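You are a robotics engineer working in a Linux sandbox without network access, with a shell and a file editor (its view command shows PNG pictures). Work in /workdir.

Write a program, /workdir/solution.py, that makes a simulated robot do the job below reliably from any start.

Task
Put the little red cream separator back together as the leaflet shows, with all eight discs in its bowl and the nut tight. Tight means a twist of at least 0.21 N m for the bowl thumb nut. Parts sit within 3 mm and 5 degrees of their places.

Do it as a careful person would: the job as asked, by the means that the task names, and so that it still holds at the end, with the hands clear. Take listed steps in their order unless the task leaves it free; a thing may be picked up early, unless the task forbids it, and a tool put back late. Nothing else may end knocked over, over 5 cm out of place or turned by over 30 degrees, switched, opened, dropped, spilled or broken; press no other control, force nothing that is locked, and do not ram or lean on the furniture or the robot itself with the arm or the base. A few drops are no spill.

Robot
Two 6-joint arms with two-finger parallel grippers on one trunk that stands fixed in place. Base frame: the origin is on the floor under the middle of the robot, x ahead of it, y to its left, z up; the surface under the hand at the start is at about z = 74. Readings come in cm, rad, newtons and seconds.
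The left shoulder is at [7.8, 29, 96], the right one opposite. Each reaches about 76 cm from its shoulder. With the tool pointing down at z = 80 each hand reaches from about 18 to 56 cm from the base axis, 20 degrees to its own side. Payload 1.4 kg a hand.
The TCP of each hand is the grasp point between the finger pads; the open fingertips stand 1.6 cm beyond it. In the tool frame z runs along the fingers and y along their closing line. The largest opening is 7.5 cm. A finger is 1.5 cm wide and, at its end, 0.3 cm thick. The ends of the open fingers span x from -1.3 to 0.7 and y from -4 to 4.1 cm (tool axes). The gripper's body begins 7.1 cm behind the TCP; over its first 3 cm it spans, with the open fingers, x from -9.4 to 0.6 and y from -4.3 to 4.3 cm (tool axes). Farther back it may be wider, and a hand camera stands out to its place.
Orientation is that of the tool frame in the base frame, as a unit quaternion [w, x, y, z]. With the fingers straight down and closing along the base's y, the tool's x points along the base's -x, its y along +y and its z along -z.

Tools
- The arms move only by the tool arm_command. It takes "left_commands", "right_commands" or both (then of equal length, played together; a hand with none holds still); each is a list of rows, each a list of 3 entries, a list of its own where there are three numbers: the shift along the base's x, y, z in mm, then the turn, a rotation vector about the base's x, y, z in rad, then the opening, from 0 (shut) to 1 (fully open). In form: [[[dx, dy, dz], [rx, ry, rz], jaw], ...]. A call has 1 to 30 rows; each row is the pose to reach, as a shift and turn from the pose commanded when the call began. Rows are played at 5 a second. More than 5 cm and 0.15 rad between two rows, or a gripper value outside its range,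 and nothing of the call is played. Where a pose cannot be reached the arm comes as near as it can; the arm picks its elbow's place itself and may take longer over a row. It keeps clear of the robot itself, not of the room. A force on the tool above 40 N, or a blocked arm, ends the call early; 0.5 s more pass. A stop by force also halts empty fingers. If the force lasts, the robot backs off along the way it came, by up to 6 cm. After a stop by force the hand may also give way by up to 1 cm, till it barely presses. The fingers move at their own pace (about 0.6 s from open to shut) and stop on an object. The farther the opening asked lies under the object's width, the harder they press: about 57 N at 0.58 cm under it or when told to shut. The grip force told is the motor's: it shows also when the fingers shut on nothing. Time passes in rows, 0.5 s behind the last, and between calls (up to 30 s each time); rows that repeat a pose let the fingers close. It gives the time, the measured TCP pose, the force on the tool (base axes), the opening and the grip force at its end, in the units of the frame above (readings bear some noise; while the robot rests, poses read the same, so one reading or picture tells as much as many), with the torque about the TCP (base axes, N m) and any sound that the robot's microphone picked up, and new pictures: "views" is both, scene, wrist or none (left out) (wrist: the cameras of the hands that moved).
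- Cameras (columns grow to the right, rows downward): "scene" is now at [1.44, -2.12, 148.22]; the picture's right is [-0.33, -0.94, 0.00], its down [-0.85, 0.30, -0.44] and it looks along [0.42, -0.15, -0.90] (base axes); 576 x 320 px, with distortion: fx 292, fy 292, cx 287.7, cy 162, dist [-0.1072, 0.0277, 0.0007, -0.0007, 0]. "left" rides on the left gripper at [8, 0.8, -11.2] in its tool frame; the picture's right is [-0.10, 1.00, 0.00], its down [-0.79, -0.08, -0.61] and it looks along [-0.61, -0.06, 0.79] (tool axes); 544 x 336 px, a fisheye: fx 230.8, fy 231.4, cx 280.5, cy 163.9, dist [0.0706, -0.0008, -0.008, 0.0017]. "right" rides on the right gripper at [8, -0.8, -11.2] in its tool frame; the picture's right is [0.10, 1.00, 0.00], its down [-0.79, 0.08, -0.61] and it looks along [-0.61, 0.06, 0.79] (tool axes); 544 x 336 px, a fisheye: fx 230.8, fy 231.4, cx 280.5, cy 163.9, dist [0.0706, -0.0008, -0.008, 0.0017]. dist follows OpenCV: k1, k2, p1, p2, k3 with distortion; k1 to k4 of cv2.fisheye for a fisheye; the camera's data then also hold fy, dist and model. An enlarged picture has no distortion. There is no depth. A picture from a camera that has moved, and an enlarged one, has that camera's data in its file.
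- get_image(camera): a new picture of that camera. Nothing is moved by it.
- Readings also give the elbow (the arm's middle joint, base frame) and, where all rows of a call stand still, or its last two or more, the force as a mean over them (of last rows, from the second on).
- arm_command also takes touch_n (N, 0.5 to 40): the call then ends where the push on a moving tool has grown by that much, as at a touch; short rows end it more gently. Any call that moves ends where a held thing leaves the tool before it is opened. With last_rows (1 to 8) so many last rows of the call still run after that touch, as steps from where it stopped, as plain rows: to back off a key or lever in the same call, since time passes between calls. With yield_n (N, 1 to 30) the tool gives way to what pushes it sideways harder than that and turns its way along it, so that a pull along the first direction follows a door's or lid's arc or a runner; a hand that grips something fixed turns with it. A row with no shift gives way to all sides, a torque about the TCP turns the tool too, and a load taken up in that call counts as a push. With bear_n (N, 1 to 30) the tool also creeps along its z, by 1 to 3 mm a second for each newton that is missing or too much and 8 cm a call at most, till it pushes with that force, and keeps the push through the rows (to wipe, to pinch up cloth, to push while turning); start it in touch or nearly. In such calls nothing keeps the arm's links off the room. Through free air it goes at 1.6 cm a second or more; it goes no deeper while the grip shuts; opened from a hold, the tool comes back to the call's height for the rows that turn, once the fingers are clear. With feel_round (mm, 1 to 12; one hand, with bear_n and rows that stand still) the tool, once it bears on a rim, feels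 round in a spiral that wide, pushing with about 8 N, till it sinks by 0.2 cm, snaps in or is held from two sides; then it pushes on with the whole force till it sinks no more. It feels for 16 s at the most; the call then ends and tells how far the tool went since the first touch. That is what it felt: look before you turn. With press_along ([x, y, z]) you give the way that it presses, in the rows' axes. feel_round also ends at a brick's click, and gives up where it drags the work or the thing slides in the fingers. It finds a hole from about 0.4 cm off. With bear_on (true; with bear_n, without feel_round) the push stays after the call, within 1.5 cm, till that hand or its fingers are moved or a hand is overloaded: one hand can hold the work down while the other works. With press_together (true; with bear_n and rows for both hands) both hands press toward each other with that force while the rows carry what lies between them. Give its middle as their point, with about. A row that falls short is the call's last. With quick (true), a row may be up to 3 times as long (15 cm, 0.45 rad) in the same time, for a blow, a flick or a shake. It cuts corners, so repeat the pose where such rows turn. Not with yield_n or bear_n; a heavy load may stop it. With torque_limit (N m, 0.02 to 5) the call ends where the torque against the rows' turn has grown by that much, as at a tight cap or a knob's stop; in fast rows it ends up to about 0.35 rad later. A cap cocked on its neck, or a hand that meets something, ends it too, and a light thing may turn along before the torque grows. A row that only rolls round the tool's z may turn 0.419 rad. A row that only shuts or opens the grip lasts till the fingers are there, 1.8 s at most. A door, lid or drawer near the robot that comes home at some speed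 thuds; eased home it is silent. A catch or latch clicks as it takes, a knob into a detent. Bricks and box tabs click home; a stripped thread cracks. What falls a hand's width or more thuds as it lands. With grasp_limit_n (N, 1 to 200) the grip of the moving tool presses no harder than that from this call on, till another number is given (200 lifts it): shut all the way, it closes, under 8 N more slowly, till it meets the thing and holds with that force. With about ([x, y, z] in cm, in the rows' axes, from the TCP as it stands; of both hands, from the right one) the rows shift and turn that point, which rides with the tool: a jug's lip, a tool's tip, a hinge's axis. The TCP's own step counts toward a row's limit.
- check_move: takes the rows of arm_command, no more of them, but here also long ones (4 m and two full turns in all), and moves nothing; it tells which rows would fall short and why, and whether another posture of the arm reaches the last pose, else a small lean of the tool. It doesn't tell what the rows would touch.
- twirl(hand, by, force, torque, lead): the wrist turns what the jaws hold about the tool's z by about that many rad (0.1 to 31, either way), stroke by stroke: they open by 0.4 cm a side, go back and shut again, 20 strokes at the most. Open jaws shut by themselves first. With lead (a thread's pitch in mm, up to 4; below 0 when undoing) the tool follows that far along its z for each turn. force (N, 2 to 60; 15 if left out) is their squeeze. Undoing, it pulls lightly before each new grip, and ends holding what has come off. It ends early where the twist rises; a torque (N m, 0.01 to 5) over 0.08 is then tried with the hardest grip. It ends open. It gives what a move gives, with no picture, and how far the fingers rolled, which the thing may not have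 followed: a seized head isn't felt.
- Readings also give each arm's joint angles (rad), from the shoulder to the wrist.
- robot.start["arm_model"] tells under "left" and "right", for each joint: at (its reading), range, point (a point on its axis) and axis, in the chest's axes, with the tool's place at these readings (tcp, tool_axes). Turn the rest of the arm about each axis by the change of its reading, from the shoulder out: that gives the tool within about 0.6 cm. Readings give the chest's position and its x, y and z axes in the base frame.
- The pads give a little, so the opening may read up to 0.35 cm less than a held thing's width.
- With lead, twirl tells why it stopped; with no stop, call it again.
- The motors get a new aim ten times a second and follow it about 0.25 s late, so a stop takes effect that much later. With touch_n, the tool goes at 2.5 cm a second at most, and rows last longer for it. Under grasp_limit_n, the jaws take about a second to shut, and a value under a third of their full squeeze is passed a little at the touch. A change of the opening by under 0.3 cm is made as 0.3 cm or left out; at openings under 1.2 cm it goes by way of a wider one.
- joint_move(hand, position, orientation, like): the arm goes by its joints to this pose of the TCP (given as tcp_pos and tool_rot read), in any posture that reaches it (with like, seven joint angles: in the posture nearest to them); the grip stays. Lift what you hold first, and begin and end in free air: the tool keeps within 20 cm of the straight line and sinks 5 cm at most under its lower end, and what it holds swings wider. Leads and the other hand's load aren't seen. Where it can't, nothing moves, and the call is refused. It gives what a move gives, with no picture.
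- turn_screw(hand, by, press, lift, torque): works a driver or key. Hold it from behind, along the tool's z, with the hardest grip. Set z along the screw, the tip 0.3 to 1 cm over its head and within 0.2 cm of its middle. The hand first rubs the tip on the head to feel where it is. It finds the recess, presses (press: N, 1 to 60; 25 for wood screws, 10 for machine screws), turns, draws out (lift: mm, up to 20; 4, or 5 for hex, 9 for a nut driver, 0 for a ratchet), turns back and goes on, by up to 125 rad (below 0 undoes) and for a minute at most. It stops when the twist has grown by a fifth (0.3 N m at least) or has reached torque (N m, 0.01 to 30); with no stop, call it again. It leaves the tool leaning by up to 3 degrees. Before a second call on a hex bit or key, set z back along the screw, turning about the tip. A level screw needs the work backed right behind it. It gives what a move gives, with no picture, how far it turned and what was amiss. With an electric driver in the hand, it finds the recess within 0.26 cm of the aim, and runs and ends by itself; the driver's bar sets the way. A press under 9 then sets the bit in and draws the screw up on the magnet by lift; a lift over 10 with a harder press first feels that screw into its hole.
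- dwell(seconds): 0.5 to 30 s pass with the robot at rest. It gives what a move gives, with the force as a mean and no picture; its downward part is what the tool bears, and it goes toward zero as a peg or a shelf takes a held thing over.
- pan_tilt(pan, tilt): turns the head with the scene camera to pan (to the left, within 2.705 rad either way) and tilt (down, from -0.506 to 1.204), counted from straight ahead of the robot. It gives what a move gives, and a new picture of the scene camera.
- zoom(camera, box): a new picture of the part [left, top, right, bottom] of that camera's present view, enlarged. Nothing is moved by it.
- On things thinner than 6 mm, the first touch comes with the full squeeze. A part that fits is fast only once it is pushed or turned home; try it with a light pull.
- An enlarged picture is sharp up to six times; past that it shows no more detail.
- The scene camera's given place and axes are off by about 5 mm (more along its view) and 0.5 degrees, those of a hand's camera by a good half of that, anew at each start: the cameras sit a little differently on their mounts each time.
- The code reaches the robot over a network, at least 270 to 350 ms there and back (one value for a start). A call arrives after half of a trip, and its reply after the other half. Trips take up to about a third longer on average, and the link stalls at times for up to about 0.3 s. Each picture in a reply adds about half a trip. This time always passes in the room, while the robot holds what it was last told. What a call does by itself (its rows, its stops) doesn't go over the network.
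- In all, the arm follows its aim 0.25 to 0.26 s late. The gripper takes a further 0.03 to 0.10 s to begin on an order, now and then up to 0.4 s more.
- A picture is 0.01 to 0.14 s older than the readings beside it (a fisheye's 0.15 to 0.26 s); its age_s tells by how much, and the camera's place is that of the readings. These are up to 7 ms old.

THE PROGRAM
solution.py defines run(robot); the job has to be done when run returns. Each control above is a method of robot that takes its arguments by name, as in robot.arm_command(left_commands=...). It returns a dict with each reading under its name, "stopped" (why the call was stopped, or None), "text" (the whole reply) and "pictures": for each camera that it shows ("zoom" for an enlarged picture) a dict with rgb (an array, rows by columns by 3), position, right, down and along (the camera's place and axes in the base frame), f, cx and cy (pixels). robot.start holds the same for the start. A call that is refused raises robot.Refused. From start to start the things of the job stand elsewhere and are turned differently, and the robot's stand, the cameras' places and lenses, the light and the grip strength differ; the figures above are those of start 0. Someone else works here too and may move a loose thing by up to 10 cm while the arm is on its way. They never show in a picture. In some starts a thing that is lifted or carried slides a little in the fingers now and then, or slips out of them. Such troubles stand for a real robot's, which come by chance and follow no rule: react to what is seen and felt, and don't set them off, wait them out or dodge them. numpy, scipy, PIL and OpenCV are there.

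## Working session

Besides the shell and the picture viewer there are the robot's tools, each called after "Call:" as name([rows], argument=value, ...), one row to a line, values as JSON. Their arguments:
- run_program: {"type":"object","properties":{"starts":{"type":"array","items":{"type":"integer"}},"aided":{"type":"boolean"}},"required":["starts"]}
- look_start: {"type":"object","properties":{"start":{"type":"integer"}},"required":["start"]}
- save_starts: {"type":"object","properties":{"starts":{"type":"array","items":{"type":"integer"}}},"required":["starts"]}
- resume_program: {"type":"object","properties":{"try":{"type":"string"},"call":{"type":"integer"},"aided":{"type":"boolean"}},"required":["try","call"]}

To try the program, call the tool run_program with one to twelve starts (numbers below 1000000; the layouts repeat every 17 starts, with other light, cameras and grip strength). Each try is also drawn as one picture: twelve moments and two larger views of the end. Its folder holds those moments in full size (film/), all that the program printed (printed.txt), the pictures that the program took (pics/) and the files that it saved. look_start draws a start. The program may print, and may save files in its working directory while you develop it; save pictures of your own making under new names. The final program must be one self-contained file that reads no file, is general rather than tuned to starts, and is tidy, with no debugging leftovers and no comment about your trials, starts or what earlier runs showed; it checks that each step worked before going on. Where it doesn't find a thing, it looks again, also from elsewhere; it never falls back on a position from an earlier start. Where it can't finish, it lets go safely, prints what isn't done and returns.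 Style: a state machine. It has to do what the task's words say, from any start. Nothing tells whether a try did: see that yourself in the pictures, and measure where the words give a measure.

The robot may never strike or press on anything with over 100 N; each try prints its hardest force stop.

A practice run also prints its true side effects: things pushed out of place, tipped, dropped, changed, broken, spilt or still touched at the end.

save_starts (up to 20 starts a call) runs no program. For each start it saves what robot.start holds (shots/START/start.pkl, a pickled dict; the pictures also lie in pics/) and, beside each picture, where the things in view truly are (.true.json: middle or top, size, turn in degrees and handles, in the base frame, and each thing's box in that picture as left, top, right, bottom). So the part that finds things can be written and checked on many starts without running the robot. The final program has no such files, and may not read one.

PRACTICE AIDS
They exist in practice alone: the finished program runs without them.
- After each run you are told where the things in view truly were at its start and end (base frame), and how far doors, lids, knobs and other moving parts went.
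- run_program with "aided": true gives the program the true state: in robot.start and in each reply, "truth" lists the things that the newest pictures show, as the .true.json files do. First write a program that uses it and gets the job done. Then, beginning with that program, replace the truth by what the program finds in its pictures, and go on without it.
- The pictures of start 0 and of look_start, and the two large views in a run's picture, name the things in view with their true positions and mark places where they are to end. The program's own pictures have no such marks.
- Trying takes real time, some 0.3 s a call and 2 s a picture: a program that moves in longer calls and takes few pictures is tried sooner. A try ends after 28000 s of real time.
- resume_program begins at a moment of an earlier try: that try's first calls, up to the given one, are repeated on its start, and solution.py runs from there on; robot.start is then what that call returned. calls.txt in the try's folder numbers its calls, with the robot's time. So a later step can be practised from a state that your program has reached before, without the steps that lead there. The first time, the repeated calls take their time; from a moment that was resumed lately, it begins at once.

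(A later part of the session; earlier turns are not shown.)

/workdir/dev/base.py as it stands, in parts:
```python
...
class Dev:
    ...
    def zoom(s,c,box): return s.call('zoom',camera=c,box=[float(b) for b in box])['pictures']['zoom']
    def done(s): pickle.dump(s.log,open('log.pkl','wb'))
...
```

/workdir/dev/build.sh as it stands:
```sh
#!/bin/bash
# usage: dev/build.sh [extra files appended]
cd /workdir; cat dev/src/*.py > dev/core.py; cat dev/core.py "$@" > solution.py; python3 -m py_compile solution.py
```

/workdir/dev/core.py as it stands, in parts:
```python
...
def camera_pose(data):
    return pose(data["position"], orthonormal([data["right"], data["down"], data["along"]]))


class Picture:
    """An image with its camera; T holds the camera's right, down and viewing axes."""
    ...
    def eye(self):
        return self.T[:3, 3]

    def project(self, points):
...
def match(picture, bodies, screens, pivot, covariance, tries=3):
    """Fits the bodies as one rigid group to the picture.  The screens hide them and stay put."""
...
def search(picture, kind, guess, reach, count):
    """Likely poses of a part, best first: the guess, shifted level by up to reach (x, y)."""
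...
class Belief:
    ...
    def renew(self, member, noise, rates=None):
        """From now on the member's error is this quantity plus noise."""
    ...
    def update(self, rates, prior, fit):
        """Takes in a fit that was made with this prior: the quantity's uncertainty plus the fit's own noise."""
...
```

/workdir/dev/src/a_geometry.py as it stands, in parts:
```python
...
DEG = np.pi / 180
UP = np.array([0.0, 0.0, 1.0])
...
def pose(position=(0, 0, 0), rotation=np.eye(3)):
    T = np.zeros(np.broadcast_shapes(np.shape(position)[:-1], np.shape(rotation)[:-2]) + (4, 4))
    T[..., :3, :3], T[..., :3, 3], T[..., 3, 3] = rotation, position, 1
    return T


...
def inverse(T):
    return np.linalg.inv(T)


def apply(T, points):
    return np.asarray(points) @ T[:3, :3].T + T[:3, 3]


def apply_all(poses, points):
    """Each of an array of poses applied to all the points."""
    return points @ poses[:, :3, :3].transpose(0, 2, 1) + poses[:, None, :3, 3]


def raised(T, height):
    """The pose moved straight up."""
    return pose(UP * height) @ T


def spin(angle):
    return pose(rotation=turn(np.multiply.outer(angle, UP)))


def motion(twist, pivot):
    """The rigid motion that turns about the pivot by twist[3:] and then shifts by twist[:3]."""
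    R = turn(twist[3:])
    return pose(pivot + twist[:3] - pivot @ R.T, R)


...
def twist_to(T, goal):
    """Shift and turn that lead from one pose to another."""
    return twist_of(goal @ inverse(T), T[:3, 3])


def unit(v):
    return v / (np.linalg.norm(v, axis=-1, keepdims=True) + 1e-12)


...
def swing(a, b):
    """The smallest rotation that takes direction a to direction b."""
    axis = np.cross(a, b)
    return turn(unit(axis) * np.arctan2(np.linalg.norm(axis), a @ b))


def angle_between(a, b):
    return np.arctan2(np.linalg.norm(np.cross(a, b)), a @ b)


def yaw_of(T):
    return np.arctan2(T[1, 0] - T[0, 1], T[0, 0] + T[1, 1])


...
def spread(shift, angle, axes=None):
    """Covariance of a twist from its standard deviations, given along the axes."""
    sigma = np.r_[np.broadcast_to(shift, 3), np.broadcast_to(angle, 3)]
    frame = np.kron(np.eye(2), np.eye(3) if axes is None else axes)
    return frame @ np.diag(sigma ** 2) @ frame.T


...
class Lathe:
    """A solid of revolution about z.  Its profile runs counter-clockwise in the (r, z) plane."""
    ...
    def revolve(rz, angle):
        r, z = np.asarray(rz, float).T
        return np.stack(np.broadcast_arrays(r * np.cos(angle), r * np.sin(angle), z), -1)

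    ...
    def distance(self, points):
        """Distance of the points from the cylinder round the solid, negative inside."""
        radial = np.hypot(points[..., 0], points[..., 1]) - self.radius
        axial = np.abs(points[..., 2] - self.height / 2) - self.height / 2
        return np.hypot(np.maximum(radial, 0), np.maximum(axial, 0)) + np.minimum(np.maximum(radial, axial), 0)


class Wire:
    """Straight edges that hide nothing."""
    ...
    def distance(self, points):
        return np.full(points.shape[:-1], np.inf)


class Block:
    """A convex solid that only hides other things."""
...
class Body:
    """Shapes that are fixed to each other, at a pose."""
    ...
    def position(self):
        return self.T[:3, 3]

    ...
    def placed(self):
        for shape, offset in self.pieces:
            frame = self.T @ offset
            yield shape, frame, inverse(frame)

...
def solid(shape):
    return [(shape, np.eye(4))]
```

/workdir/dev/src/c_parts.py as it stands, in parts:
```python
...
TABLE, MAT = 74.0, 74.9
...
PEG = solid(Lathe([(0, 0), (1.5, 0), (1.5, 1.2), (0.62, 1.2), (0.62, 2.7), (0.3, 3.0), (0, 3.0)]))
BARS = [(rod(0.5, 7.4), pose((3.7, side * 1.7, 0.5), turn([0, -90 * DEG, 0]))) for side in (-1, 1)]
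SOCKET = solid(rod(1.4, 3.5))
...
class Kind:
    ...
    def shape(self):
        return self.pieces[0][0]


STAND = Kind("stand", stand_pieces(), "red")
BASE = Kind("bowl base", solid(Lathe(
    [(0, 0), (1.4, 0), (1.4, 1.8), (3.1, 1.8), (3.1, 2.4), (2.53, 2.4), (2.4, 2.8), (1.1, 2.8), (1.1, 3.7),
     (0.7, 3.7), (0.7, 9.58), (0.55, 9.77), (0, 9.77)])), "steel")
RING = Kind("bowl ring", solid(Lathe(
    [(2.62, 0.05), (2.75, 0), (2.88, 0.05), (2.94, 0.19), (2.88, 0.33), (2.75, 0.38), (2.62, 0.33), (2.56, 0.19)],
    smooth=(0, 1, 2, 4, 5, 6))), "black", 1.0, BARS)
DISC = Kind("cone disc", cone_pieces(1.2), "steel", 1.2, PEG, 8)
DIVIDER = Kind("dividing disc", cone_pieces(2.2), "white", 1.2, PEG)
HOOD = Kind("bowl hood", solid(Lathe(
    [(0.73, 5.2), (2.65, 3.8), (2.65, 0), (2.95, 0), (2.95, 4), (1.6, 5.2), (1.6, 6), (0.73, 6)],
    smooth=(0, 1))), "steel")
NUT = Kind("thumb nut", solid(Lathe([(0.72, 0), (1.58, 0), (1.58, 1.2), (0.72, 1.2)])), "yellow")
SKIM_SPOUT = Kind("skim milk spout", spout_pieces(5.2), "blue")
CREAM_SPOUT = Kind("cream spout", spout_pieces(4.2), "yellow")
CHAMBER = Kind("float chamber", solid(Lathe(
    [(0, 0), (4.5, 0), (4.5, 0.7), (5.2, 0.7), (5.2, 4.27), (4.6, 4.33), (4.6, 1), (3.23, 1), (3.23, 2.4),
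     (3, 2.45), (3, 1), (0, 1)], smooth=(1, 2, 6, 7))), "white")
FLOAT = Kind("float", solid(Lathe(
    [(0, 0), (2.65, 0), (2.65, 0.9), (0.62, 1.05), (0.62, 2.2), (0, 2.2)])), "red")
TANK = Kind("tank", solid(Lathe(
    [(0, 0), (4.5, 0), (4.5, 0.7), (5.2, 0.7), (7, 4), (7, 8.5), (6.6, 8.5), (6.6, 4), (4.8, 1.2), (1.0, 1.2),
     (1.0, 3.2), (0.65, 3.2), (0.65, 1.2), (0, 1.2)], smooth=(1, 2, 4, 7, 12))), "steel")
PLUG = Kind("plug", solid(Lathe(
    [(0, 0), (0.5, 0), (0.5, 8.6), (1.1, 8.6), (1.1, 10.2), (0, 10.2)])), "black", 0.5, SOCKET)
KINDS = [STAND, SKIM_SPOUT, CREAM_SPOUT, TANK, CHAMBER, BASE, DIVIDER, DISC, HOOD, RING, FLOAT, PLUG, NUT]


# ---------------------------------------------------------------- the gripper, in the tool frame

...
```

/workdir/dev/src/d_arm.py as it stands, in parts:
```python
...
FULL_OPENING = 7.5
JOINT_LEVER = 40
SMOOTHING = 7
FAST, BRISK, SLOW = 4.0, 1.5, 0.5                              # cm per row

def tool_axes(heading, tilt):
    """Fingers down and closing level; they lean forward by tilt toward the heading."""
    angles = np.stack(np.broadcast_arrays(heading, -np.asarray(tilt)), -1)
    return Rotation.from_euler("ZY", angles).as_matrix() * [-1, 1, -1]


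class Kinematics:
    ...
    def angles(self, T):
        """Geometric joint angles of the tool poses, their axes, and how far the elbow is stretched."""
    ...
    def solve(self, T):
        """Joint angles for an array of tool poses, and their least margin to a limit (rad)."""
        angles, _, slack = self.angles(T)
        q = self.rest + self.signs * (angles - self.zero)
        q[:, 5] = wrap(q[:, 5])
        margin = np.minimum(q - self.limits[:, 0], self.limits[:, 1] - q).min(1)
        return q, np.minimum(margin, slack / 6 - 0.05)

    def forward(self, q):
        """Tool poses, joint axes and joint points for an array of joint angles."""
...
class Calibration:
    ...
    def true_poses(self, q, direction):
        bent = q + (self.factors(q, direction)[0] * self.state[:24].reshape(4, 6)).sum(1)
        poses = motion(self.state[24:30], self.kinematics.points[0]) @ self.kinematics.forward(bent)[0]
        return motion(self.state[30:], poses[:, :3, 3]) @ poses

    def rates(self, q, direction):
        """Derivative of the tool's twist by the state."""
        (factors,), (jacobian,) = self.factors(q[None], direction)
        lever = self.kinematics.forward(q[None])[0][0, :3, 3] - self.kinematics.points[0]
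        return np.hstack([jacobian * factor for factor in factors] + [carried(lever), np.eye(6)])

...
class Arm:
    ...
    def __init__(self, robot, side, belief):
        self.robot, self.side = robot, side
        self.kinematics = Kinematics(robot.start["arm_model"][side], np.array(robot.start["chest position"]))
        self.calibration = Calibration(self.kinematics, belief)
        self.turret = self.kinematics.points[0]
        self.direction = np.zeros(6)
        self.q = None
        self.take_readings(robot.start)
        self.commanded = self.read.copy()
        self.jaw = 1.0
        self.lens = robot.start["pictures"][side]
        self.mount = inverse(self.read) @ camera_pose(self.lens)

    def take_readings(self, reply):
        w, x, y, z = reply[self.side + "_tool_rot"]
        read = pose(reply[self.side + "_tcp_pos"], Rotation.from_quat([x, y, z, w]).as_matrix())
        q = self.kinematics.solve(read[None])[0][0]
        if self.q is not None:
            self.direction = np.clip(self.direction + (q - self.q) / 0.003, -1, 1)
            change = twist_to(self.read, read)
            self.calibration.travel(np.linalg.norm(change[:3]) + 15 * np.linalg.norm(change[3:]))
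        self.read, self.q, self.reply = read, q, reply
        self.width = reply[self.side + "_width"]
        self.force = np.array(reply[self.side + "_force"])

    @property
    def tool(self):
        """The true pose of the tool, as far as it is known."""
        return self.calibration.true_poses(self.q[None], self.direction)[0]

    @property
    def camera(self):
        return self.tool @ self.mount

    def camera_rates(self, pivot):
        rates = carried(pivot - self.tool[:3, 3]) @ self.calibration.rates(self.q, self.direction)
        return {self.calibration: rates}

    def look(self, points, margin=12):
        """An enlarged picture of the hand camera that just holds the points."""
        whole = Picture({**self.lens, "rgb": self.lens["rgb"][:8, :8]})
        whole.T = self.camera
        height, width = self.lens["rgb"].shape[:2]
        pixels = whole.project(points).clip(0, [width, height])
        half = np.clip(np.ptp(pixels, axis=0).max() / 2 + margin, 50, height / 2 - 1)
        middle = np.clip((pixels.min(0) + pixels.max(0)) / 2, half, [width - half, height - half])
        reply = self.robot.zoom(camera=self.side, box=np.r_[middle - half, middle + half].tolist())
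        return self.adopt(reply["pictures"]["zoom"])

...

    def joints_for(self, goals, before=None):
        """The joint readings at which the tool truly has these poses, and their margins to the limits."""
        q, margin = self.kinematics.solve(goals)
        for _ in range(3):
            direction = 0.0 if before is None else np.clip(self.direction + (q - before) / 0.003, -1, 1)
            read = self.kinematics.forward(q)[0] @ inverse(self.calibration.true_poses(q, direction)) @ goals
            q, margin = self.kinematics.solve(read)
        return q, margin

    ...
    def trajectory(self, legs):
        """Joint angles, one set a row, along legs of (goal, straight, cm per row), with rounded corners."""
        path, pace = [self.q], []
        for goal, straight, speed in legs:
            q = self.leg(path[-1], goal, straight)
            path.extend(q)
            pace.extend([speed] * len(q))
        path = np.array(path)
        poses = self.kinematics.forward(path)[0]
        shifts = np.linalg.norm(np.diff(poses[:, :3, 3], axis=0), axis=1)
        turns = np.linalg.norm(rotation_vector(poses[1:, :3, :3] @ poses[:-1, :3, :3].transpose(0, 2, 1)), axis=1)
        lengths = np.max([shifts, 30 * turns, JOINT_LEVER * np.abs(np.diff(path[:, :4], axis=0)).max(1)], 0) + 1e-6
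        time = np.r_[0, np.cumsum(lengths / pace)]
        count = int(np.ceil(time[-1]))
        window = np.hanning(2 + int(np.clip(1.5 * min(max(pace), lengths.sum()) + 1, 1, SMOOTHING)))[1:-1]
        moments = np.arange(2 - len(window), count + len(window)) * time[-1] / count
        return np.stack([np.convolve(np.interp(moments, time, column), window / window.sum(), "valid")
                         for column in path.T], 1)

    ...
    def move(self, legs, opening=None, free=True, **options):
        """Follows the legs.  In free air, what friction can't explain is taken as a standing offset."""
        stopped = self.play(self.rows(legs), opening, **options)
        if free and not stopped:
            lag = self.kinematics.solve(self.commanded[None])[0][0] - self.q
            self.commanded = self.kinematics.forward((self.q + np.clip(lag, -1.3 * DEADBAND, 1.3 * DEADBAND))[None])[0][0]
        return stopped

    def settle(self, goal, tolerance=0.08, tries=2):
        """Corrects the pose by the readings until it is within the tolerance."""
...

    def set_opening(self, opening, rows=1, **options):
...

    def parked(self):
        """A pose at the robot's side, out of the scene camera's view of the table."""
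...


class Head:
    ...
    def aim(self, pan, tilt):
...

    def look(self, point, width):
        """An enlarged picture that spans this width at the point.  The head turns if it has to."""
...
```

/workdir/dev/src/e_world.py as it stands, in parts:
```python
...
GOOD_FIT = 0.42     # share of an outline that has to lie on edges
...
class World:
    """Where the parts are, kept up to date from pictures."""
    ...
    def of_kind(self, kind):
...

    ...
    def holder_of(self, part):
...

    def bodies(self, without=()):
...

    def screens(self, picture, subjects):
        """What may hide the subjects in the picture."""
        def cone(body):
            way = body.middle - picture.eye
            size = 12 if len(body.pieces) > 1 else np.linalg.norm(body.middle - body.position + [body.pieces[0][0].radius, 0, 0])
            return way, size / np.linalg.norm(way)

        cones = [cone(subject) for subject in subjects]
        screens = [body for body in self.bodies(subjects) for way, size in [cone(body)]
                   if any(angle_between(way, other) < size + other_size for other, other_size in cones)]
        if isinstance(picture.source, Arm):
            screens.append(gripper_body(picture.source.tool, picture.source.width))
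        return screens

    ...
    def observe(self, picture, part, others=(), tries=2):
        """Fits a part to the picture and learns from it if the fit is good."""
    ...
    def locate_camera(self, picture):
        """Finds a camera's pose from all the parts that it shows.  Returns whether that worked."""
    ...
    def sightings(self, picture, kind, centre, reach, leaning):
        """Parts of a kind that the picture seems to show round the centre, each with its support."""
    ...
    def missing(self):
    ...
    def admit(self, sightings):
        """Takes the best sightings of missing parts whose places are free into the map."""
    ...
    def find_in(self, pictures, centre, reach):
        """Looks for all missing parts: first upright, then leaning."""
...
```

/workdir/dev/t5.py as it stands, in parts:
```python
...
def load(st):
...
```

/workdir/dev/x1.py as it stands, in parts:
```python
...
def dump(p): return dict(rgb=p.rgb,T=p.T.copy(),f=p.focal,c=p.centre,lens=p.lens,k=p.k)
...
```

```bash
cd /workdir; python3 - <<'E'
p='/workdir/dev/src/d_arm.py'; s=open(p).read()
s=s.replace("JOINT_LEVER = 40\nSMOOTHING = 7\n","")
s=s.replace("JOINT_LEVER *","33 *").replace("1, SMOOTHING)","1, 6)")
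a=s.index('    def look(self, points'); b=s.index('    def joints_for')
s=s[:a]+'''    def look(self, points):
        """An enlarged picture of the hand camera that holds the points."""
        whole = Picture({**self.lens, "rgb": self.lens["rgb"][:8, :8]})
        whole.T = self.camera
        height, width = self.lens["rgb"].shape[:2]
        pixels = whole.project(points).clip(0, [width, height])
        half = np.clip(np.ptp(pixels, axis=0).max() / 2 + 12, 100, height / 2 - 1)
        middle = np.clip((pixels.min(0) + pixels.max(0)) / 2, half, [width - half, height - half])
        box = np.r_[middle - half, middle + half].tolist()
        return self.still_picture(lambda: self.robot.zoom(camera=self.side, box=box)["pictures"]["zoom"])

    def look_round(self):
        return self.still_picture(lambda: self.robot.get_image(camera=self.side)["pictures"][self.side])

    def still_picture(self, take):
        """Takes a picture, and takes it again while the arm still swings."""
        for _ in range(5):
            data = take()
            drift = twist_to(self.read @ self.told_mount, camera_pose(data))
            if np.linalg.norm(drift[:3]) < 0.15 and np.linalg.norm(drift[3:]) < 0.45 * DEG:
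                break
            self.take_readings(self.robot.dwell(seconds=0.5))
        self.take_pose(camera_pose(data) @ inverse(self.told_mount))
        picture = Picture(data)
        picture.T, picture.source = self.camera, self
        return picture

    def find_fingers(self):
        """Learns where the camera sits on the gripper from the fingertips.  Returns whether they were found."""
        tips = [(FINGERTIP + [0, self.width / 2, 0]) * [1, side, 1] for side in (-1, 1)]
        picture = self.look(apply(self.tool, np.concatenate(tips)))
        picture.T = self.told_mount
        fingers = Body([(Wire(tip, 0.08), np.eye(4)) for tip in tips], np.eye(4))
        fit = match(picture, [fingers], [], np.zeros(3), spread(0.3, 0.2 * DEG), tries=5)
        if fit.support > 0.55:
            self.mount = inverse(motion(fit.twist, np.zeros(3))) @ self.told_mount
        return fit.support > 0.55

'''+s[b:]
s=s.replace('''        self.mount = inverse(self.read) @ camera_pose(self.lens)
''','''        self.mount = self.told_mount = inverse(self.read) @ camera_pose(self.lens)
        self.calibrated = False
''')
s=s.replace('''        read = pose(reply[self.side + "_tcp_pos"], Rotation.from_quat([x, y, z, w]).as_matrix())
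        q = self''','''        self.take_pose(pose(reply[self.side + "_tcp_pos"], Rotation.from_quat([x, y, z, w]).as_matrix()))
        self.reply, self.width = reply, reply[self.side + "_width"]

    def take_pose(self, read):
        q = self''')
s=s.replace('''        self.read, self.q, self.reply = read, q, reply
        self.width = reply[self.side + "_width"]
        self.force = np.array(reply[self.side + "_force"])
''','''        self.read, self.q = read, q
''')
open(p,'w').write(s)

p='/workdir/dev/src/c_parts.py'; s=open(p).read()
a=s.index('FLOAT = Kind'); b=s.index('KINDS = ')
s=s[:a]+'''FLOAT = Kind("float", solid(Lathe(
    [(0, 0), (2.5, 0), (2.7, 0.15), (2.7, 0.82), (2.52, 1.02), (0.68, 1.02), (0.68, 2.05), (0.59, 2.2), (0, 2.2)],
    smooth=(1, 3, 4, 6))), "red")
TANK = Kind("tank", solid(Lathe(
    [(0, 0), (4.5, 0), (4.5, 0.7), (5.22, 0.7), (7.0, 3.6), (7.16, 8.55), (6.69, 8.55), (6.6, 3.8), (4.96, 0.9),
     (1.1, 0.9), (1.1, 3.3), (0.8, 3.3), (0.55, 2.8), (0.55, 0.9), (0, 0.9)], smooth=(1, 2, 4, 7, 9, 12, 13))), "steel")
PLUG = Kind("plug", solid(Lathe(
    [(0, 0), (0.49, 0), (0.49, 8.05), (1.07, 8.05), (1.07, 9.4), (0.87, 9.6), (0, 9.6)], smooth=(5,))),
    "black", 0.5, SOCKET)
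'''+s[b:]
s=s.replace("[(0.72, 0), (1.58, 0), (1.58, 1.2), (0.72, 1.2)]","[(0.72, 0), (1.54, 0), (1.54, 1.1), (1.45, 1.2), (0.72, 1.2)], smooth=(3,)")
a=s.index('# ---------------------------------------------------------------- the gripper')
s=s[:a]+'''# ---------------------------------------------------------------- the leaflet

@dataclass
class Grip:
    height: float           # of the contact on the part
    width: float            # of what the fingers close on
    opening: float          # while they come and go
    force: float
    contact: tuple          # where it lies on the pads, in the tool frame
    wall: float = 0.0       # radius of the wall that is pinched; 0 for a grip across the middle
    tilt: float = 12.0      # how far the tool best leans (degrees)


TIP, PAD = (0, 0, 1.1), (-0.3, 0, 0.3)
GRIPS = {
    BASE: Grip(7.4, 1.4, 3.6, 40, PAD),
    RING: Grip(0.19, 5.88, 7.5, 3, TIP),
    DISC: Grip(0.11, 4.84, 6.2, 15, TIP),
    DIVIDER: Grip(0.11, 4.84, 6.2, 15, TIP),
    HOOD: Grip(2.9, 5.9, 7.5, 25, PAD),
    NUT: Grip(0.75, 3.1, 4.6, 25, TIP, tilt=0),
    SKIM_SPOUT: Grip(4.2, 0.6, 1.45, 40, TIP, wall=4.9),
    CREAM_SPOUT: Grip(3.2, 0.6, 1.45, 40, TIP, wall=4.9),
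    CHAMBER: Grip(3.2, 0.6, 1.8, 40, TIP, wall=4.9),
    FLOAT: Grip(1.8, 1.36, 2.8, 15, TIP, tilt=20),
    TANK: Grip(7.4, 0.47, 2.4, 55, PAD, wall=6.92, tilt=35),
    PLUG: Grip(8.75, 2.14, 3.8, 30, (0, 0, 0.6), tilt=35),
}


@dataclass
class Step:
    kind: Kind
    on: Kind                # the part that guides it
    height: float           # of its seat over that part's foot
    mouth: float            # height over the seat from which on it has to be in line
    drop: float = 0.0       # height over the seat at which the fingers have to let go
    bearing: float = None   # direction of a spout's tube, from the stand's front


STEPS = [
    Step(BASE, STAND, 6.4, 1.5),
    Step(RING, BASE, 2.4, 0.8, 0.5),
    *[Step(DISC, BASE, 2.8 + 0.3 * k, 6.4 - 0.3 * k, 0.7) for k in range(8)],
    Step(DIVIDER, BASE, 5.2, 4.0, 0.7),
    Step(HOOD, BASE, 2.8, 2.9),
    Step(NUT, BASE, 8.8, 1.0, 0.7),
    Step(SKIM_SPOUT, STAND, 8.3, 0.9, bearing=-60 * DEG),
    Step(CREAM_SPOUT, SKIM_SPOUT, 4.5, 0.9, bearing=60 * DEG),
    Step(CHAMBER, CREAM_SPOUT, 3.5, 0.9),
    Step(FLOAT, CHAMBER, 1.0, 1.5, 0.1),
    Step(TANK, CHAMBER, 3.6, 0.9),
    Step(PLUG, TANK, 0.9, 2.5),
]


# ---------------------------------------------------------------- the gripper, in the tool frame

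# The fingers' y counts outward from the pad.
FINGERTIP = np.array([(0.59, 1.18, -2.32), (0.55, 0.75, -1.19), (0.58, 0.27, 1.38), (0.52, 0.2, 1.58), (0.48, 0, 1.51),
                      (-0.51, 0, 1.46), (-1.49, 0, 0.46), (-2.38, 0, -0.58)])
FINGER_ROOT = np.array([(0.8, 0, -7.1), (0.8, 2.3, -7.1), (-7, 0, -7.1), (-7, 2.3, -7.1)])
PALM = np.array(list(itertools.product((-9.4, 0.8), (-6, 6), (-7.1, -17))))


def both_fingers(points, opening):
    return [(points + [0, opening / 2, 0]) * [1, side, 1] for side in (-1, 1)]


def gripper_body(tool, opening):
    corners = both_fingers(np.vstack([FINGERTIP, FINGER_ROOT]), opening)
    return Body([(Block(points, 0.08), np.eye(4)) for points in corners + [PALM]], tool)


def finger_points(opening):
    """Points along the edges of the fingers."""
    tips = [(0.5, 0, 1.55), (0.5, 0.3, 1.55), (-0.5, 0, 1.5), (-0.5, 0.3, 1.5)]
    shares = np.array([0, 0.12, 0.25, 0.4, 0.6, 0.8])[:, None, None]
    return np.concatenate(both_fingers((tips + shares * (FINGER_ROOT - tips)).reshape(-1, 3), opening))


def hand_balls(camera):
    """Centres and radii of balls that fill the gripper's body and its camera."""
    palm = [(x, y, -8.3, 1.5) for x in np.linspace(-8.2, -0.4, 4) for y in np.linspace(-4.8, 4.8, 5)]
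    motor = [(-4.4, 0, z, 3.4) for z in (-11, -14, -17)]
    housing = camera[:3, 3] - 1.3 * camera[:3, 2]
    strut = [(*point, 0.8) for point in np.linspace((0, 0, -13), housing, 4)[:-1]]
    return np.array(palm + motor + strut + [(*housing, 2.0)])
'''
open(p,'w').write(s)
p='/workdir/dev/src/d_arm.py'; s=open(p).read()
s=s.replace("tips = [(FINGERTIP + [0, self.width / 2, 0]) * [1, side, 1] for side in (-1, 1)]","tips = both_fingers(FINGERTIP, self.width)")
open(p,'w').write(s)

p='/workdir/dev/src/a_geometry.py'; s=open(p).read()
s=s.replace('''    @property
    def middle(self):
''','''    @property
    def top(self):
        return self.points()[:, 2].max()

    def points(self):
        """Points round the body's creases."""
        return np.concatenate([apply(frame, shape.circles[0][::5]) for shape, frame, _ in self.placed()
                               if isinstance(shape, Lathe)])

    @property
    def middle(self):
''')
open(p,'w').write(s)

p='/workdir/dev/src/e_world.py'; s=open(p).read()
a=s.index('        def cone(body):'); b=s.index('        if isinstance(picture.source, Arm)')
s=s[:a]+'''        def cone(body):
            way = body.middle - picture.eye
            return way, np.linalg.norm(body.points() - body.middle, axis=1).max() / np.linalg.norm(way)

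        cones = [cone(subject) for subject in subjects]
        screens = [body for body in self.bodies(subjects) for way, size in [cone(body)]
                   if any(angle_between(way, other) < size + other_size for other, other_size in cones)]
'''+s[b:]
open(p,'w').write(s)
E
cat > dev/src/f_plan.py <<'E'

# ---------------------------------------------------------------- choosing grips and ways

HEADINGS = np.arange(-180, 180, 10) * DEG
TILTS = np.arange(-10, 61, 5) * DEG
CRUISE = MAT + 12.5         # nothing loose stands this tall


@dataclass
class Plan:
    cost: float
    arm: Arm
    hold: np.ndarray        # the tool in the part's frame
    target: np.ndarray      # the part where it is put


def clearance(world, points, radii=0.0, without=()):
    """For each row of points, the least gap between balls round them and the things in the room."""
    front = world.stand.position[0] + 19.5 + 0.2 * (points[..., 2] - TABLE)
    leaflet = np.max([front - points[..., 0], np.abs(points[..., 1] - world.stand.position[1]) - 20,
                      points[..., 2] - 104], 0)
    gaps = (leaflet - radii).min(-1)
    low, high = points.reshape(-1, 3).min(0), points.reshape(-1, 3).max(0)
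    for body in world.bodies(without):
        if np.linalg.norm(np.clip(body.middle, low, high) - body.middle) < 19:
            gaps = np.minimum(gaps, (body.distance(points) - radii).min(-1))
    return gaps


def hand_clearance(world, arm, tools, opening, touched=()):
    """Gap round the hand and wrist at each of the tool poses.  The fingers may come near what is touched."""
    balls = hand_balls(arm.mount)
    joints = arm.kinematics.forward(arm.kinematics.solve(tools)[0])[2]
    links = np.stack([joints[:, 4], joints[:, 3], (2 * joints[:, 3] + joints[:, 2]) / 3], 1)
    centres = np.concatenate([apply_all(tools, balls[:, :3]), links], 1)
    radii = np.r_[balls[:, 3] + 0.3, [5.0] * 3]
    return np.min([clearance(world, centres, radii), (centres[..., 2] - radii).min(1) - MAT,
                   clearance(world, apply_all(tools, finger_points(opening)), without=touched)], 0)


def holds(grip, side):
    """Tool poses in a part's frame: tilts by headings."""
    axes = tool_axes(*[angles.ravel() for angles in np.meshgrid(HEADINGS, TILTS)])
    contacts = UP * grip.height + side * grip.wall * axes[:, :, 1]
    return pose(contacts, axes) @ pose(-np.array(grip.contact))


def pose_costs(world, arm, tools, rise, opening, touched):
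    """How awkward it is to come down by rise to each of the tool poses; infinite where it can't be done."""
    q, margin = arm.joints_for(tools)
    margin = np.minimum(margin, arm.joints_for(raised(tools, rise))[1])
    costs = np.full(len(tools), np.inf)
    able = margin > 0.03
    if able.any():
        gap = hand_clearance(world, arm, tools[able], opening, touched)
        twisted = q[able, 5] ** 2 + 4 * (q[able, 4] - np.pi / 2) ** 2
        costs[able] = np.where(gap > 0.2, 4 * np.maximum(1 - margin[able] / 0.3, 0) ** 2
                               + 4 * np.maximum(1.3 - gap, 0) ** 2 + 0.6 * twisted, np.inf)
    return costs.reshape(len(TILTS), len(HEADINGS))


def pick_rise(part):
    """Height over the grip from which the hand looks at a part, and by which it lifts it."""
    return max(part.kind.shape.height - GRIPS[part.kind].height + 3.0, 4.5 if part.kind is PLUG else 3.5)


def best_plan(world, arm, part, target, rise, beneath, keep_bearing):
    """The best way for the arm to take the part to the target, onto the parts beneath, or None."""
    grip = GRIPS[part.kind]
    touched = [part] + [body for body in world.bodies() if body.pieces is PEG and
                        np.linalg.norm((body.position - part.position)[:2]) < 1]
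    touched += beneath if np.linalg.norm((part.position - target[:3, 3])[:2]) < 3 else []
    best = None
    for side in (-1, 1) if grip.wall else (1,):
        tools = holds(grip, side)
        picks = pose_costs(world, arm, part.T @ tools, pick_rise(part), grip.opening, touched)
        puts = pose_costs(world, arm, target @ tools, rise, grip.opening, beneath + [part])
        costs = picks + (puts if keep_bearing else puts.min(1, keepdims=True))
        costs += ((TILTS[:, None] / DEG - grip.tilt) / 15) ** 2
        if len(part.pieces) > 1:
            costs[np.abs(apply_all(tools, np.array([grip.contact]))[:, 0] - [grip.wall, 0, grip.height]).max(1)
                  .reshape(costs.shape) < 1.5] = np.inf
        tilt, heading = np.unravel_index(costs.argmin(), costs.shape)
        if costs[tilt, heading] < (best.cost if best else np.inf):
            turned = 0.0 if keep_bearing else HEADINGS[puts[tilt].argmin()] - HEADINGS[heading]
            best = Plan(costs[tilt, heading], arm, tools[tilt * len(HEADINGS) + heading], target @ spin(turned))
    return best


def route(world, arm, goal, load=None):
    """Legs that go up, across and down to the goal, as low as is safe.  load: a held body, in the tool frame."""
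    start = arm.tool
    tips = np.vstack([finger_points(arm.width)] + ([load.points()] if load else []))
    best = -np.inf, None
    for extra in np.arange(0, 25, 3):
        rises = [np.clip(CRUISE + extra - apply(T, tips)[:, 2].min(), 0, 25) for T in (start, goal)]
        if np.linalg.norm((goal - start)[:2, 3]) < 2.5:
            rises = [extra, extra]
        rises[1] = max(rises[1], 2.0 if load else 0.0)
        legs = [(raised(start, rises[0]), True, FAST), (raised(goal, rises[1]), False, FAST), (goal, True, BRISK)]
        joints = arm.trajectory(legs)
        tools = arm.calibration.true_poses(np.linspace(joints[:-1], joints[1:], 3)[:2].reshape(-1, 6), 0.0)
        tools = np.concatenate([[start, goal], tools])
        gaps = np.minimum(hand_clearance(world, arm, tools, arm.width), clearance(world, apply_all(tools, tips)))
        away = [np.linalg.norm((tools - T)[:, :2, 3], axis=1) for T in (start, goal)]
        spare = (gaps - np.min([gaps[k] - 0.3 + 0.5 * away[k] for k in (0, 1)], 0).clip(None, 2.5)).min()
        if spare >= 0:
            return legs
        best = max(best, (spare, legs), key=lambda option: option[0])
    return best[1]
E
cat > dev/src/g_job.py <<'E'

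# ---------------------------------------------------------------- the job

class Failure(Exception):
    """The job can't go on."""


def lined_up(T, target, keep_bearing):
    """The target, turned about its axis to be nearest to the pose unless its bearing matters."""
    return target if keep_bearing else pose(target[:3, 3], swing(T[:3, 2], target[:3, 2]) @ T[:3, :3])


class Job:
    """A state machine: each state is a method that returns the next state."""

    def __init__(self, robot):
        self.robot = robot
        self.world = World(robot)
        self.steps = list(STEPS)
        self.arm = self.part = self.plan = self.load = None
        self.attempts = 0

    def note(self, *what):
        pass

    @property
    def step(self):
        return self.steps[0]

    @property
    def grip(self):
        return GRIPS[self.step.kind]

    @property
    def tower(self):
        return [part for part in self.world.parts if part.seated]

    @property
    def support(self):
        return self.world.of_kind(self.step.on)[0]

    @property
    def held(self):
        return Body(self.load.pieces, self.arm.tool @ self.load.T)

    def seat(self):
        """Where the part of this step belongs."""
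        support = self.support
        seat = support.T @ pose(UP * self.step.height)
        if self.step.bearing is not None:
            seat = seat @ spin(yaw_of(self.world.stand.T) + self.step.bearing - yaw_of(seat))
        return seat

    def clear_height(self):
        """Height over the seat at which the part passes over the tower."""
        return max(part.top for part in self.tower) - self.seat()[2, 3] + 1.2

    def travel(self, arm, goal, **options):
        stopped = arm.move(route(self.world, arm, goal, self.load if arm is self.arm else None), **options)
        self.note("travel", stopped)
        return stopped

    def park(self, arm):
        if np.linalg.norm((arm.tool - arm.parked())[:3, 3]) > 3:
            self.travel(arm, arm.parked())

    def take_over(self, arm):
        """Makes this arm the one that works."""
        for other in self.world.arms:
            if other is not arm:
                self.park(other)
        self.arm = arm
        if not arm.calibrated:
            self.calibrate(arm)

    def calibrate(self, arm):
        """Looks at the table from a few sides to learn the arm's errors."""
        stand, side = self.world.stand.position, np.sign(arm.turret[1])
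        height = max(body.top for body in self.world.bodies()) + 10
        fingers_found, views = False, 0
        for aside, back, turned, tilt in ((22, 8, 25, 15), (5, 9, -20, 25), (15, 14, 0, 20), (10, 5, 10, 30)):
            way = (stand + [0, side * aside, 0] - arm.turret) * [1, 1, 0]
            place = arm.turret * [1, 1, 0] + unit(way) * min(np.linalg.norm(way) - back, 44) + UP * height
            heading = np.arctan2(way[1], way[0]) - side * turned * DEG
            self.travel(arm, pose(place, tool_axes(heading, tilt * DEG)), opening=FULL_OPENING)
            fingers_found = fingers_found or arm.find_fingers()
            views += fingers_found and self.world.locate_camera(arm.look_round())
            if views == 2:
                arm.calibrated = True
                return
        raise Failure(f"the {arm.side} hand's camera can't find its bearings")

    def descend(self, goal, touch, speed=SLOW):
        """Moves straight to the goal and stops at a touch.  Returns the height that is left."""
        for _ in range(3):
            before = self.arm.tool[2, 3]
            stopped = self.arm.move([(goal, True, speed)], free=False, touch_n=touch)
            left = self.arm.tool[2, 3] - goal[2, 3]
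            self.note("descend", stopped, left)
            if not stopped or left < 0.15 or before - self.arm.tool[2, 3] < 0.15:
                break
        return left

    # ------------------------------------------------------------ states

    def survey(self):
        world = self.world
        for arm in world.arms:
            arm.move([(arm.parked(), False, FAST)])
        for pan in (-0.15, 0.5, -0.8):
            for guess in search(world.head.aim(pan, 1.0), STAND, pose((45, 0, MAT)), (30, 55), 2):
                centre = guess[:3, 3]
                pictures = [world.head.look(centre + [1, 0, 1], 60)]
                world.admit(world.sightings(pictures[0], STAND, centre, (6, 6), False))
                if world.parts:
                    world.stand.seated = True
                    pictures += [world.head.look(centre + [1, aside, 1], 60) for aside in (27, -32)]
                    world.find_in(pictures, centre, (28, 56))
                    return self.look_elsewhere if world.missing() else self.choose
        raise Failure("the stand is not found")

    def look_elsewhere(self):
        world = self.world
        for offset in ((-14, 34), (14, 34), (-14, -42), (12, -42), (-14, 0), (14, 0), (0, 58), (0, -64)):
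            centre = world.stand.position + (*offset, 1)
            if world.find_in([world.head.look(centre, 60)], centre, (20, 30)):
                return self.choose
        raise Failure("not found: " + ", ".join(kind.name for kind in world.missing()))

    def choose(self):
        """Picks the part, the arm and the grip for the next step."""
        if not self.steps:
            return self.finish
        world, step = self.world, self.step
        parts = [part for part in world.of_kind(step.kind) if not part.seated]
        self.part = min(parts, key=lambda part: np.linalg.norm(part.position - world.stand.position))
        plans = [best_plan(world, arm, self.part, self.seat(), self.clear_height() + 1, self.tower,
                           step.bearing is not None) for arm in world.arms]
        if not any(plans):
            raise Failure(f"no arm can bring the {step.kind.name} to its place")
        self.plan = min(filter(None, plans), key=lambda plan: plan.cost + (plan.arm is not self.arm))
        if not self.plan.arm.calibrated:
            self.take_over(self.plan.arm)
            return self.choose
        self.take_over(self.plan.arm)
        return self.approach

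    def approach(self):
        """Brings the open hand over the part and measures where that is."""
        world, arm, part = self.world, self.arm, self.part
        self.travel(arm, raised(part.T @ self.plan.hold, pick_rise(part)), opening=self.grip.opening)
        picture = arm.look(part.points())
        fit = world.observe(picture, part, tries=3)
        self.note("approach", picture, fit)
        if fit.support < GOOD_FIT:
            raise Failure(f"the {part.kind.name} is not where it was")
        return self.grasp

    def grasp(self):
        arm, part, grip = self.arm, self.part, self.grip
        goal = part.T @ self.plan.hold
        arm.move([(goal @ inverse(self.plan.hold) @ raised(self.plan.hold, pick_rise(part) - 1.5), True, BRISK)])
        self.descend(goal, 15)
        arm.settle(goal)
        self.note("at grip", twist_to(arm.tool, goal))
        arm.set_opening(0, 2, grasp_limit_n=grip.force)
        self.note("closed", arm.width)
        if abs(arm.width - grip.width + 0.1) > 0.35:
            raise Failure(f"the {part.kind.name} is not in the fingers")
        return self.lift

    def lift(self):
        world, arm, part = self.world, self.arm, self.part
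        if part.in_holder:
            world.fixtures.append(world.holder_of(part))
            part.in_holder = False
        world.parts.remove(part)
        contact = np.array(self.grip.contact)
        slip = apply(inverse(arm.tool) @ part.T @ self.plan.hold, contact) - contact
        self.load = Body(part.pieces, pose(slip * [1, 0, 1]) @ inverse(self.plan.hold))
        arm.move([(raised(arm.tool, pick_rise(part)), True, 1.0)])
        self.note("lifted", arm.width)
        return self.carry

    def carry(self):
        self.travel(self.arm, raised(self.plan.target, self.clear_height()) @ inverse(self.load.T))
        return self.align

    def measure(self):
        """Measures the tower and the held part in one picture.  Returns whether both were seen."""
        world, arm = self.world, self.arm
        rim = max(self.tower, key=lambda part: part.kind.shape.radius * 0 + (part.kind.shape.radius > 5) * part.top)
        points = np.vstack([self.held.points(), rim.T[:3, 3] + Lathe.revolve((5.2, rim.kind.shape.height), np.arange(8) * np.pi / 4)])
        picture = arm.look(points)
        marks = list(dict.fromkeys([rim, self.support, self.tower[-1]]))
        fits = [world.observe(picture, part, [self.held]) for part in marks]
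        pivot = apply(arm.tool, self.grip.contact)
        for scale in (1, 3):
            prior = spread(np.array([0.2, 0.04, 0.2]) * scale, np.array([1, 3, 1]) * scale * DEG, arm.tool[:3, :3])
            fit = match(picture, [self.held], world.screens(picture, [self.held]), pivot, prior, tries=3)
            if fit.support > GOOD_FIT:
                self.load.T = inverse(arm.tool) @ motion(fit.twist, pivot) @ self.held.T
                break
        self.note("measure", picture, fits, fit)
        return fit.support > GOOD_FIT and any(fit.support > GOOD_FIT for fit in fits)

    def tool_over_seat(self, height):
        target = lined_up(self.held.T, self.seat() @ pose(UP * height), self.step.bearing is not None)
        return target @ inverse(self.load.T)

    def align(self):
        """Lines the part up with its seat, first over the tower and then just over the seat's mouth."""
        arm, height = self.arm, self.step.mouth + 0.5
        if not self.measure():
            raise Failure(f"the {self.step.kind.name} is not seen in the hand")
        arm.move([(self.tool_over_seat(self.clear_height() - 0.3), True, SLOW), (self.tool_over_seat(height), True, 1.0)])
        for _ in range(3):
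            if not self.measure():
                raise Failure(f"the {self.step.kind.name} is not seen in the hand")
            miss = twist_to(self.held.T, self.tool_over_seat(height) @ self.load.T)
            self.note("align", miss)
            arm.settle(self.tool_over_seat(height), 0.06)
            if np.linalg.norm(miss[:2]) < 0.3 and np.linalg.norm(miss[3:]) < 3 * DEG:
                break
        return self.insert

    def insert(self):
        left = self.descend(self.tool_over_seat(self.step.drop), 12)
        self.note("inserted", left, twist_to(self.arm.tool, self.tool_over_seat(self.step.drop)))
        return self.release

    def release(self):
        arm = self.arm
        rise = self.clear_height() - self.step.drop + 0.5
        self.part.T = lined_up(self.held.T, self.seat(), False)
        arm.set_opening(self.grip.opening, 2)
        self.load = None
        arm.move([(raised(arm.tool, 1.5), True, SLOW), (raised(arm.tool, max(rise, pick_rise(self.part))), True, BRISK)])
        return self.verify

    def verify(self):
        """Looks whether the part sits on its seat."""
        world, part, support = self.world, self.part, self.support
        picture = self.arm.look(np.vstack([part.points(), support.points()[support.points()[:, 2] > part.position[2] - 1]]))
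        for mark in dict.fromkeys([world.stand, support]):
            world.observe(picture, mark, [part])
        world.parts.append(part)
        turns = 3 * DEG if len(part.pieces) > 1 else 0.01 * DEG
        world.belief.renew(part, spread([0.12, 0.12, 0.3], [2 * DEG, 2 * DEG, turns]), support.rates(part.position))
        fit = world.observe(picture, part, tries=3)
        miss = twist_to(lined_up(part.T, self.seat(), self.step.bearing is not None), part.T)
        self.note("verify", picture, fit, miss)
        if fit.support < GOOD_FIT or np.abs(miss[:3]).max() > 1.0:
            raise Failure(f"the {part.kind.name} is not on its seat")
        part.seated = True
        self.steps.pop(0)
        return self.choose

    def finish(self):
        for arm in self.world.arms:
            self.park(arm)
        return None


def run(robot):
    job = Job(robot)
    state = job.survey
    try:
        while state:
            state = state()
    except Failure as failure:
        print("Not done:", failure)
E
cat > dev/dbg.py <<'E'

# ---- dev harness
import pickle, time, zlib, base64, traceback, io
np.set_printoptions(precision=2,suppress=True,linewidth=200)
class Counter:
    def __init__(s,robot,n=0): s._r=robot; s.n=n; s.start=robot.start; s.Refused=robot.Refused; s.clock=0
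    def __getattr__(s,name):
        f=getattr(s._r,name)
        def g(**k):
            r=f(**k); s.n+=1; s.clock=r.get('clock',s.clock)
            if 'sound' in r.get('text','').lower() or 'heard' in r.get('text','').lower(): LOG.append(f"   [{s.n}] SOUND "+' | '.join(l for l in r['text'].split('\n') if 'sound' in l.lower() or 'heard' in l.lower())[:200])
            if r.get('stopped'): LOG.append(f"   [{s.n}] STOP "+str(r['stopped'])[:200])
            return r
        return g
LOG=[]
def fmt(x):
    if isinstance(x,Fit): return 'fit(%.2f/%d %s %s)'%(x.support,x.count,x.twist[:3].round(2),(x.twist[3:]/DEG).round(1))
    if isinstance(x,np.ndarray) and x.shape==(6,): return '%s %s'%(x[:3].round(2),(x[3:]/DEG).round(1))
    if isinstance(x,list): return ' '.join(fmt(y) for y in x)
    if isinstance(x,float): return '%.2f'%x
    return str(x)
def note(job,*what):
    n=job.robot.n; items=[]
    for x in what:
        if isinstance(x,Picture):
            a=x.source if isinstance(x.source,Arm) else None
            d=dict(rgb=x.rgb,T=x.T.copy(),f=x.focal,c=x.centre,lens=x.lens,k=x.k,what=what[0],parts=[(p.kind.name,p.T.copy(),p.in_holder) for p in job.world.parts],held=(job.part.kind.name,job.held.T) if job.load else None,tool=a.tool if a else None,width=a.width if a else None)
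            pickle.dump(d,open(f'p{n:04d}.pkl','wb'))
        else: items.append(fmt(x))
    a=job.arm
    if a is not None and what[0] in('descend','closed','lifted','inserted','twist'): items.append('F%s g%.0f'%(np.array(a.reply[a.side+'_force']).round(0),a.reply.get(a.side+'_grip_force',0)))
    LOG.append(f"  [{n} {job.robot.clock:.0f}s] "+' '.join(items))
Job.note=note
def statics():
    S={'k'+k.name:k for k in KINDS}; S.update({'p'+k.name:k.pieces for k in KINDS}); S.update({'s%d'%i:s for i,s in enumerate(STEPS)}); S.update(PEG=PEG,BARS=BARS,SOCKET=SOCKET)
    S.update({'c'+n:v for n,v in globals().items() if isinstance(v,type) and n in('Job','World','Belief','Head','Arm','Part','Body','Plan','Kinematics','Calibration','Picture','Target','Stage')}); return S
def freeze(job):
    S={id(v):k for k,v in statics().items()}; S[id(job.robot)]='robot'
    class P(pickle.Pickler):
        def persistent_id(s,o):
            if isinstance(o,Picture): return 'view' if o is job.world.head.view else 'none'
            if isinstance(o,np.ndarray) and o.dtype==np.uint8 and o.ndim==3: return 'img%d,%d'%o.shape[:2]
            return S.get(id(o))
    b=io.BytesIO(); v=job.world.head.view; pickle.dump(None if v is None else dict(position=v.T[:3,3],right=v.T[:3,0],down=v.T[:3,1],along=v.T[:3,2],f=v.focal[0],fy=v.focal[1],cx=v.centre[0],cy=v.centre[1],model=v.lens,dist=v.k),b); P(b).dump(job); return zlib.compress(b.getvalue())
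def thaw(blob,robot):
    b=io.BytesIO(zlib.decompress(blob)); v=pickle.load(b); S=statics(); S['robot']=robot; S['none']=None
    if v: S['view']=Picture({**v,'rgb':np.zeros((320,576,3),np.uint8)})
    class U(pickle.Unpickler):
        def persistent_load(s,k): return np.zeros((*map(int,k[3:].split(',')),3),np.uint8) if k.startswith('img') else S[k]
    job=U(b).load()
    if v: S['view'].source=job.world.head
    return job
RESUME=None; STOP_AT=None; HOOK=None
def run(robot):
    if RESUME:
        n,name,blob=RESUME; robot=Counter(robot,n); job=thaw(base64.b64decode(blob),robot); state=getattr(job,name)
    else:
        robot=Counter(robot); job=Job(robot); state=job.survey
    t0=time.time(); end='done'
    try:
        if HOOK: state=HOOK(job,state)
        while state:
            name=state.__name__; k=len(STEPS)-len(job.steps)
            if name in('choose','insert','tighten','release','verify','grasp','align'): open(f's{robot.n:04d}_{k}_{name}.bin','wb').write(freeze(job))
            if name=='choose' and STOP_AT is not None and k>=STOP_AT: end='stopped'; break
            if name=='approach' and job.plan: LOG.append(f"== step {k} {job.step.kind.name} {job.arm.side} cost {job.plan.cost:.1f} tilt {angle_between(job.plan.hold[:3,2],-UP)/DEG:.0f} at {job.part.position}")
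            elif name not in('choose','grasp','lift','carry','align','insert','release','verify'): LOG.append('-> '+name)
            state=state(); open('log.txt','w').write('\n'.join(LOG)+'\n')
    except Failure as f: end='FAILURE '+str(f)
    except Exception: end='CRASH '+traceback.format_exc()[-700:]
    LOG.append(end); open('log.txt','w').write('\n'.join(LOG)+'\n')
    print(end,'| step',len(STEPS)-len(job.steps),'real %.0f s'%(time.time()-t0))
E
cat > dev/t9.py <<'E'
from t5 import *
import time
for st in (2,10):
    d,parts=load(st)
    class R: start=d['start']
    job=Job(R); w=job.world; w.parts=parts; w.stand.seated=True
    for a in w.arms: a.calibrated=True; a.take_pose(a.parked())
    job.take_over=lambda a:setattr(job,'arm',a)
    while job.steps:
        if not [p for p in w.of_kind(job.step.kind) if not p.seated]: job.steps.pop(0); continue
        t=time.time(); job.choose(); p=job.plan; t1=time.time(); a=p.arm; part=job.part; pick=raised(part.T@p.hold,pick_rise(part))
        l=route(w,a,pick); n1=len(a.trajectory(l)); a.take_pose(pick); w.parts.remove(part); put=raised(p.target,job.clear_height())@p.hold
        l=route(w,a,put,Body(part.pieces,inverse(p.hold))); n2=len(a.trajectory(l)); a.take_pose(put)
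        print(part.kind.name,a.side,'%.1f'%p.cost,'tilt %.0f'%(angle_between(p.hold[:3,2],-UP)/DEG),a.joints_for(np.array([pick,put]))[0][:,[2,3,5]].ravel(),n1,n2,'%.2f %.2f'%(t1-t,time.time()-t1),l[0][0][2,3].round(),l[1][0][2,3].round())
        part.T=p.target; part.seated=True; part.in_holder=False; w.parts.append(part); job.steps.pop(0)
E
dev/build.sh dev/dbg.py; cd dev; python3 t9.py
```

```text
bowl base right 1.5 tilt 30 [ 0.8   0.83  0.06  1.69  0.6  -0.02] 30 23 0.66 0.39 98.0 98.0
bowl ring left 6.4 tilt 35 [1.6  0.19 0.03 0.98 0.76 0.05] 25 18 0.69 0.35 95.0 95.0
cone disc right 1.7 tilt 10 [ 1.22  0.87  0.08  1.07  1.22 -0.02] 27 16 0.55 0.39 95.0 95.0
cone disc right 0.5 tilt 10 [ 1.56  0.72  0.04  1.07  1.22 -0.02] 27 17 0.71 0.73 95.0 95.0
cone disc right 0.2 tilt 15 [ 0.84  0.96  0.01  1.24  1.06 -0.02] 26 20 0.77 0.84 98.0 98.0
cone disc right 0.0 tilt 15 [ 1.26  0.77 -0.04  1.24  1.06 -0.02] 33 18 0.58 0.49 95.0 95.0
cone disc right 1.5 tilt 30 [ 0.87  0.66  0.09  1.67  0.62 -0.02] 29 22 0.46 0.57 95.0 95.0
cone disc right 0.4 tilt 20 [ 0.78  0.9   0.04  1.4   0.91 -0.02] 29 22 0.43 0.49 98.0 98.0
cone disc left 2.4 tilt 35 [ 2.5  -0.11 -0.08  0.98  0.76  0.05] 31 23 0.48 0.26 89.0 95.0
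cone disc left 2.7 tilt 35 [ 2.77 -0.09 -0.25  0.98  0.76  0.05] 34 25 0.37 0.27 89.0 95.0
dividing disc right 1.2 tilt 25 [ 0.73  0.85  0.08  1.54  0.77 -0.02] 25 22 0.41 0.56 98.0 98.0
bowl hood left 3.5 tilt 40 [ 0.81  0.88 -0.02  1.09  0.65  0.05] 29 24 0.51 0.72 100.0 99.0
thumb nut left 5.5 tilt 35 [ 2.13 -0.05  0.05  0.95  0.79  0.05] 26 21 0.57 0.34 89.0 96.0
skim milk spout right 4.0 tilt 15 [ 2.    0.87 -1.74  1.27  1.33  1.15] 30 36 1.29 0.84 102.0 102.0
cream spout right 0.4 tilt 15 [ 1.67  0.67 -0.51  1.24  1.17  0.39] 20 16 1.09 0.41 98.0 99.0
float chamber right 0.1 tilt 15 [ 2.18  0.48 -0.01  1.12  1.21 -0.08] 22 22 1.08 0.33 91.0 99.0
float right 0.0 tilt 20 [ 1.33  0.63  0.12  1.13  1.16 -0.02] 38 19 0.50 0.72 99.0 102.0
tank right 0.0 tilt 35 [ 1.84  0.26 -0.01  1.39  0.91 -0.  ] 29 23 0.79 0.55 103.0 106.0
plug right 0.3 tilt 40 [ 1.8   0.23 -0.06  0.89  1.23 -0.02] 28 26 0.37 0.99 112.0 116.0
bowl base right 0.3 tilt 20 [ 0.96  0.95  0.05  1.73  0.8  -0.07] 27 20 0.69 0.28 95.0 95.0
bowl ring right 6.5 tilt 35 [ 1.2   0.42  0.33  2.04  0.45 -0.07] 26 17 0.53 0.27 89.0 95.0
cone disc right 1.5 tilt 5 [ 1.5   0.83 -0.08  1.33  1.2  -0.06] 29 15 0.50 0.41 95.0 95.0
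cone disc right 0.5 tilt 10 [ 1.9   0.59  0.07  1.46  1.08 -0.07] 26 20 0.49 0.46 98.0 98.0
cone disc right 0.0 tilt 10 [ 1.22  0.87  0.04  1.46  1.08 -0.07] 32 18 0.51 0.45 95.0 95.0
cone disc right 0.0 tilt 10 [ 1.52  0.74  0.01  1.46  1.08 -0.07] 28 18 0.47 0.44 95.0 95.0
cone disc right 0.1 tilt 15 [ 0.78  0.99 -0.04  1.59  0.95 -0.07] 26 21 0.42 0.42 95.0 95.0
cone disc right 0.0 tilt 10 [ 0.95  1.   -0.08  1.46  1.08 -0.07] 29 23 0.39 0.54 98.0 98.0
cone disc right 2.0 tilt 30 [ 0.75  0.71  0.03  1.93  0.58 -0.07] 29 23 0.40 0.35 89.0 95.0
dividing disc right 0.0 tilt 15 [ 0.93  0.94 -0.08  1.58  0.95 -0.07] 32 21 0.57 0.49 92.0 95.0
bowl hood right 2.9 tilt 35 [ 0.71  0.68 -0.02  1.97  0.53 -0.07] 26 23 0.58 0.50 90.0 97.0
thumb nut right 5.5 tilt 35 [ 0.92  0.5  -0.06  2.02  0.47 -0.07] 24 21 0.55 0.26 89.0 96.0
skim milk spout right 3.4 tilt 10 [ 2.22  0.81 -1.82  1.53  1.28  1.06] 31 32 1.07 0.41 99.0 100.0
cream spout right 0.3 tilt 10 [ 1.81  0.69 -0.46  1.48  1.19  0.49] 18 16 0.73 0.23 98.0 99.0
float chamber right 0.1 tilt 15 [ 1.62  0.8   0.14  1.45  1.1  -0.02] 23 23 0.64 0.16 92.0 99.0
float right 0.0 tilt 20 [ 1.63  0.5   0.05  1.47  1.07 -0.07] 27 19 0.37 0.50 102.0 102.0
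tank right 0.0 tilt 35 [ 1.93  0.23  0.01  1.66  0.88 -0.06] 26 23 0.78 0.61 103.0 106.0
plug right 0.1 tilt 40 [ 1.97  0.18  0.03  1.2   1.17 -0.07] 36 25 0.50 0.79 114.0 116.0
```

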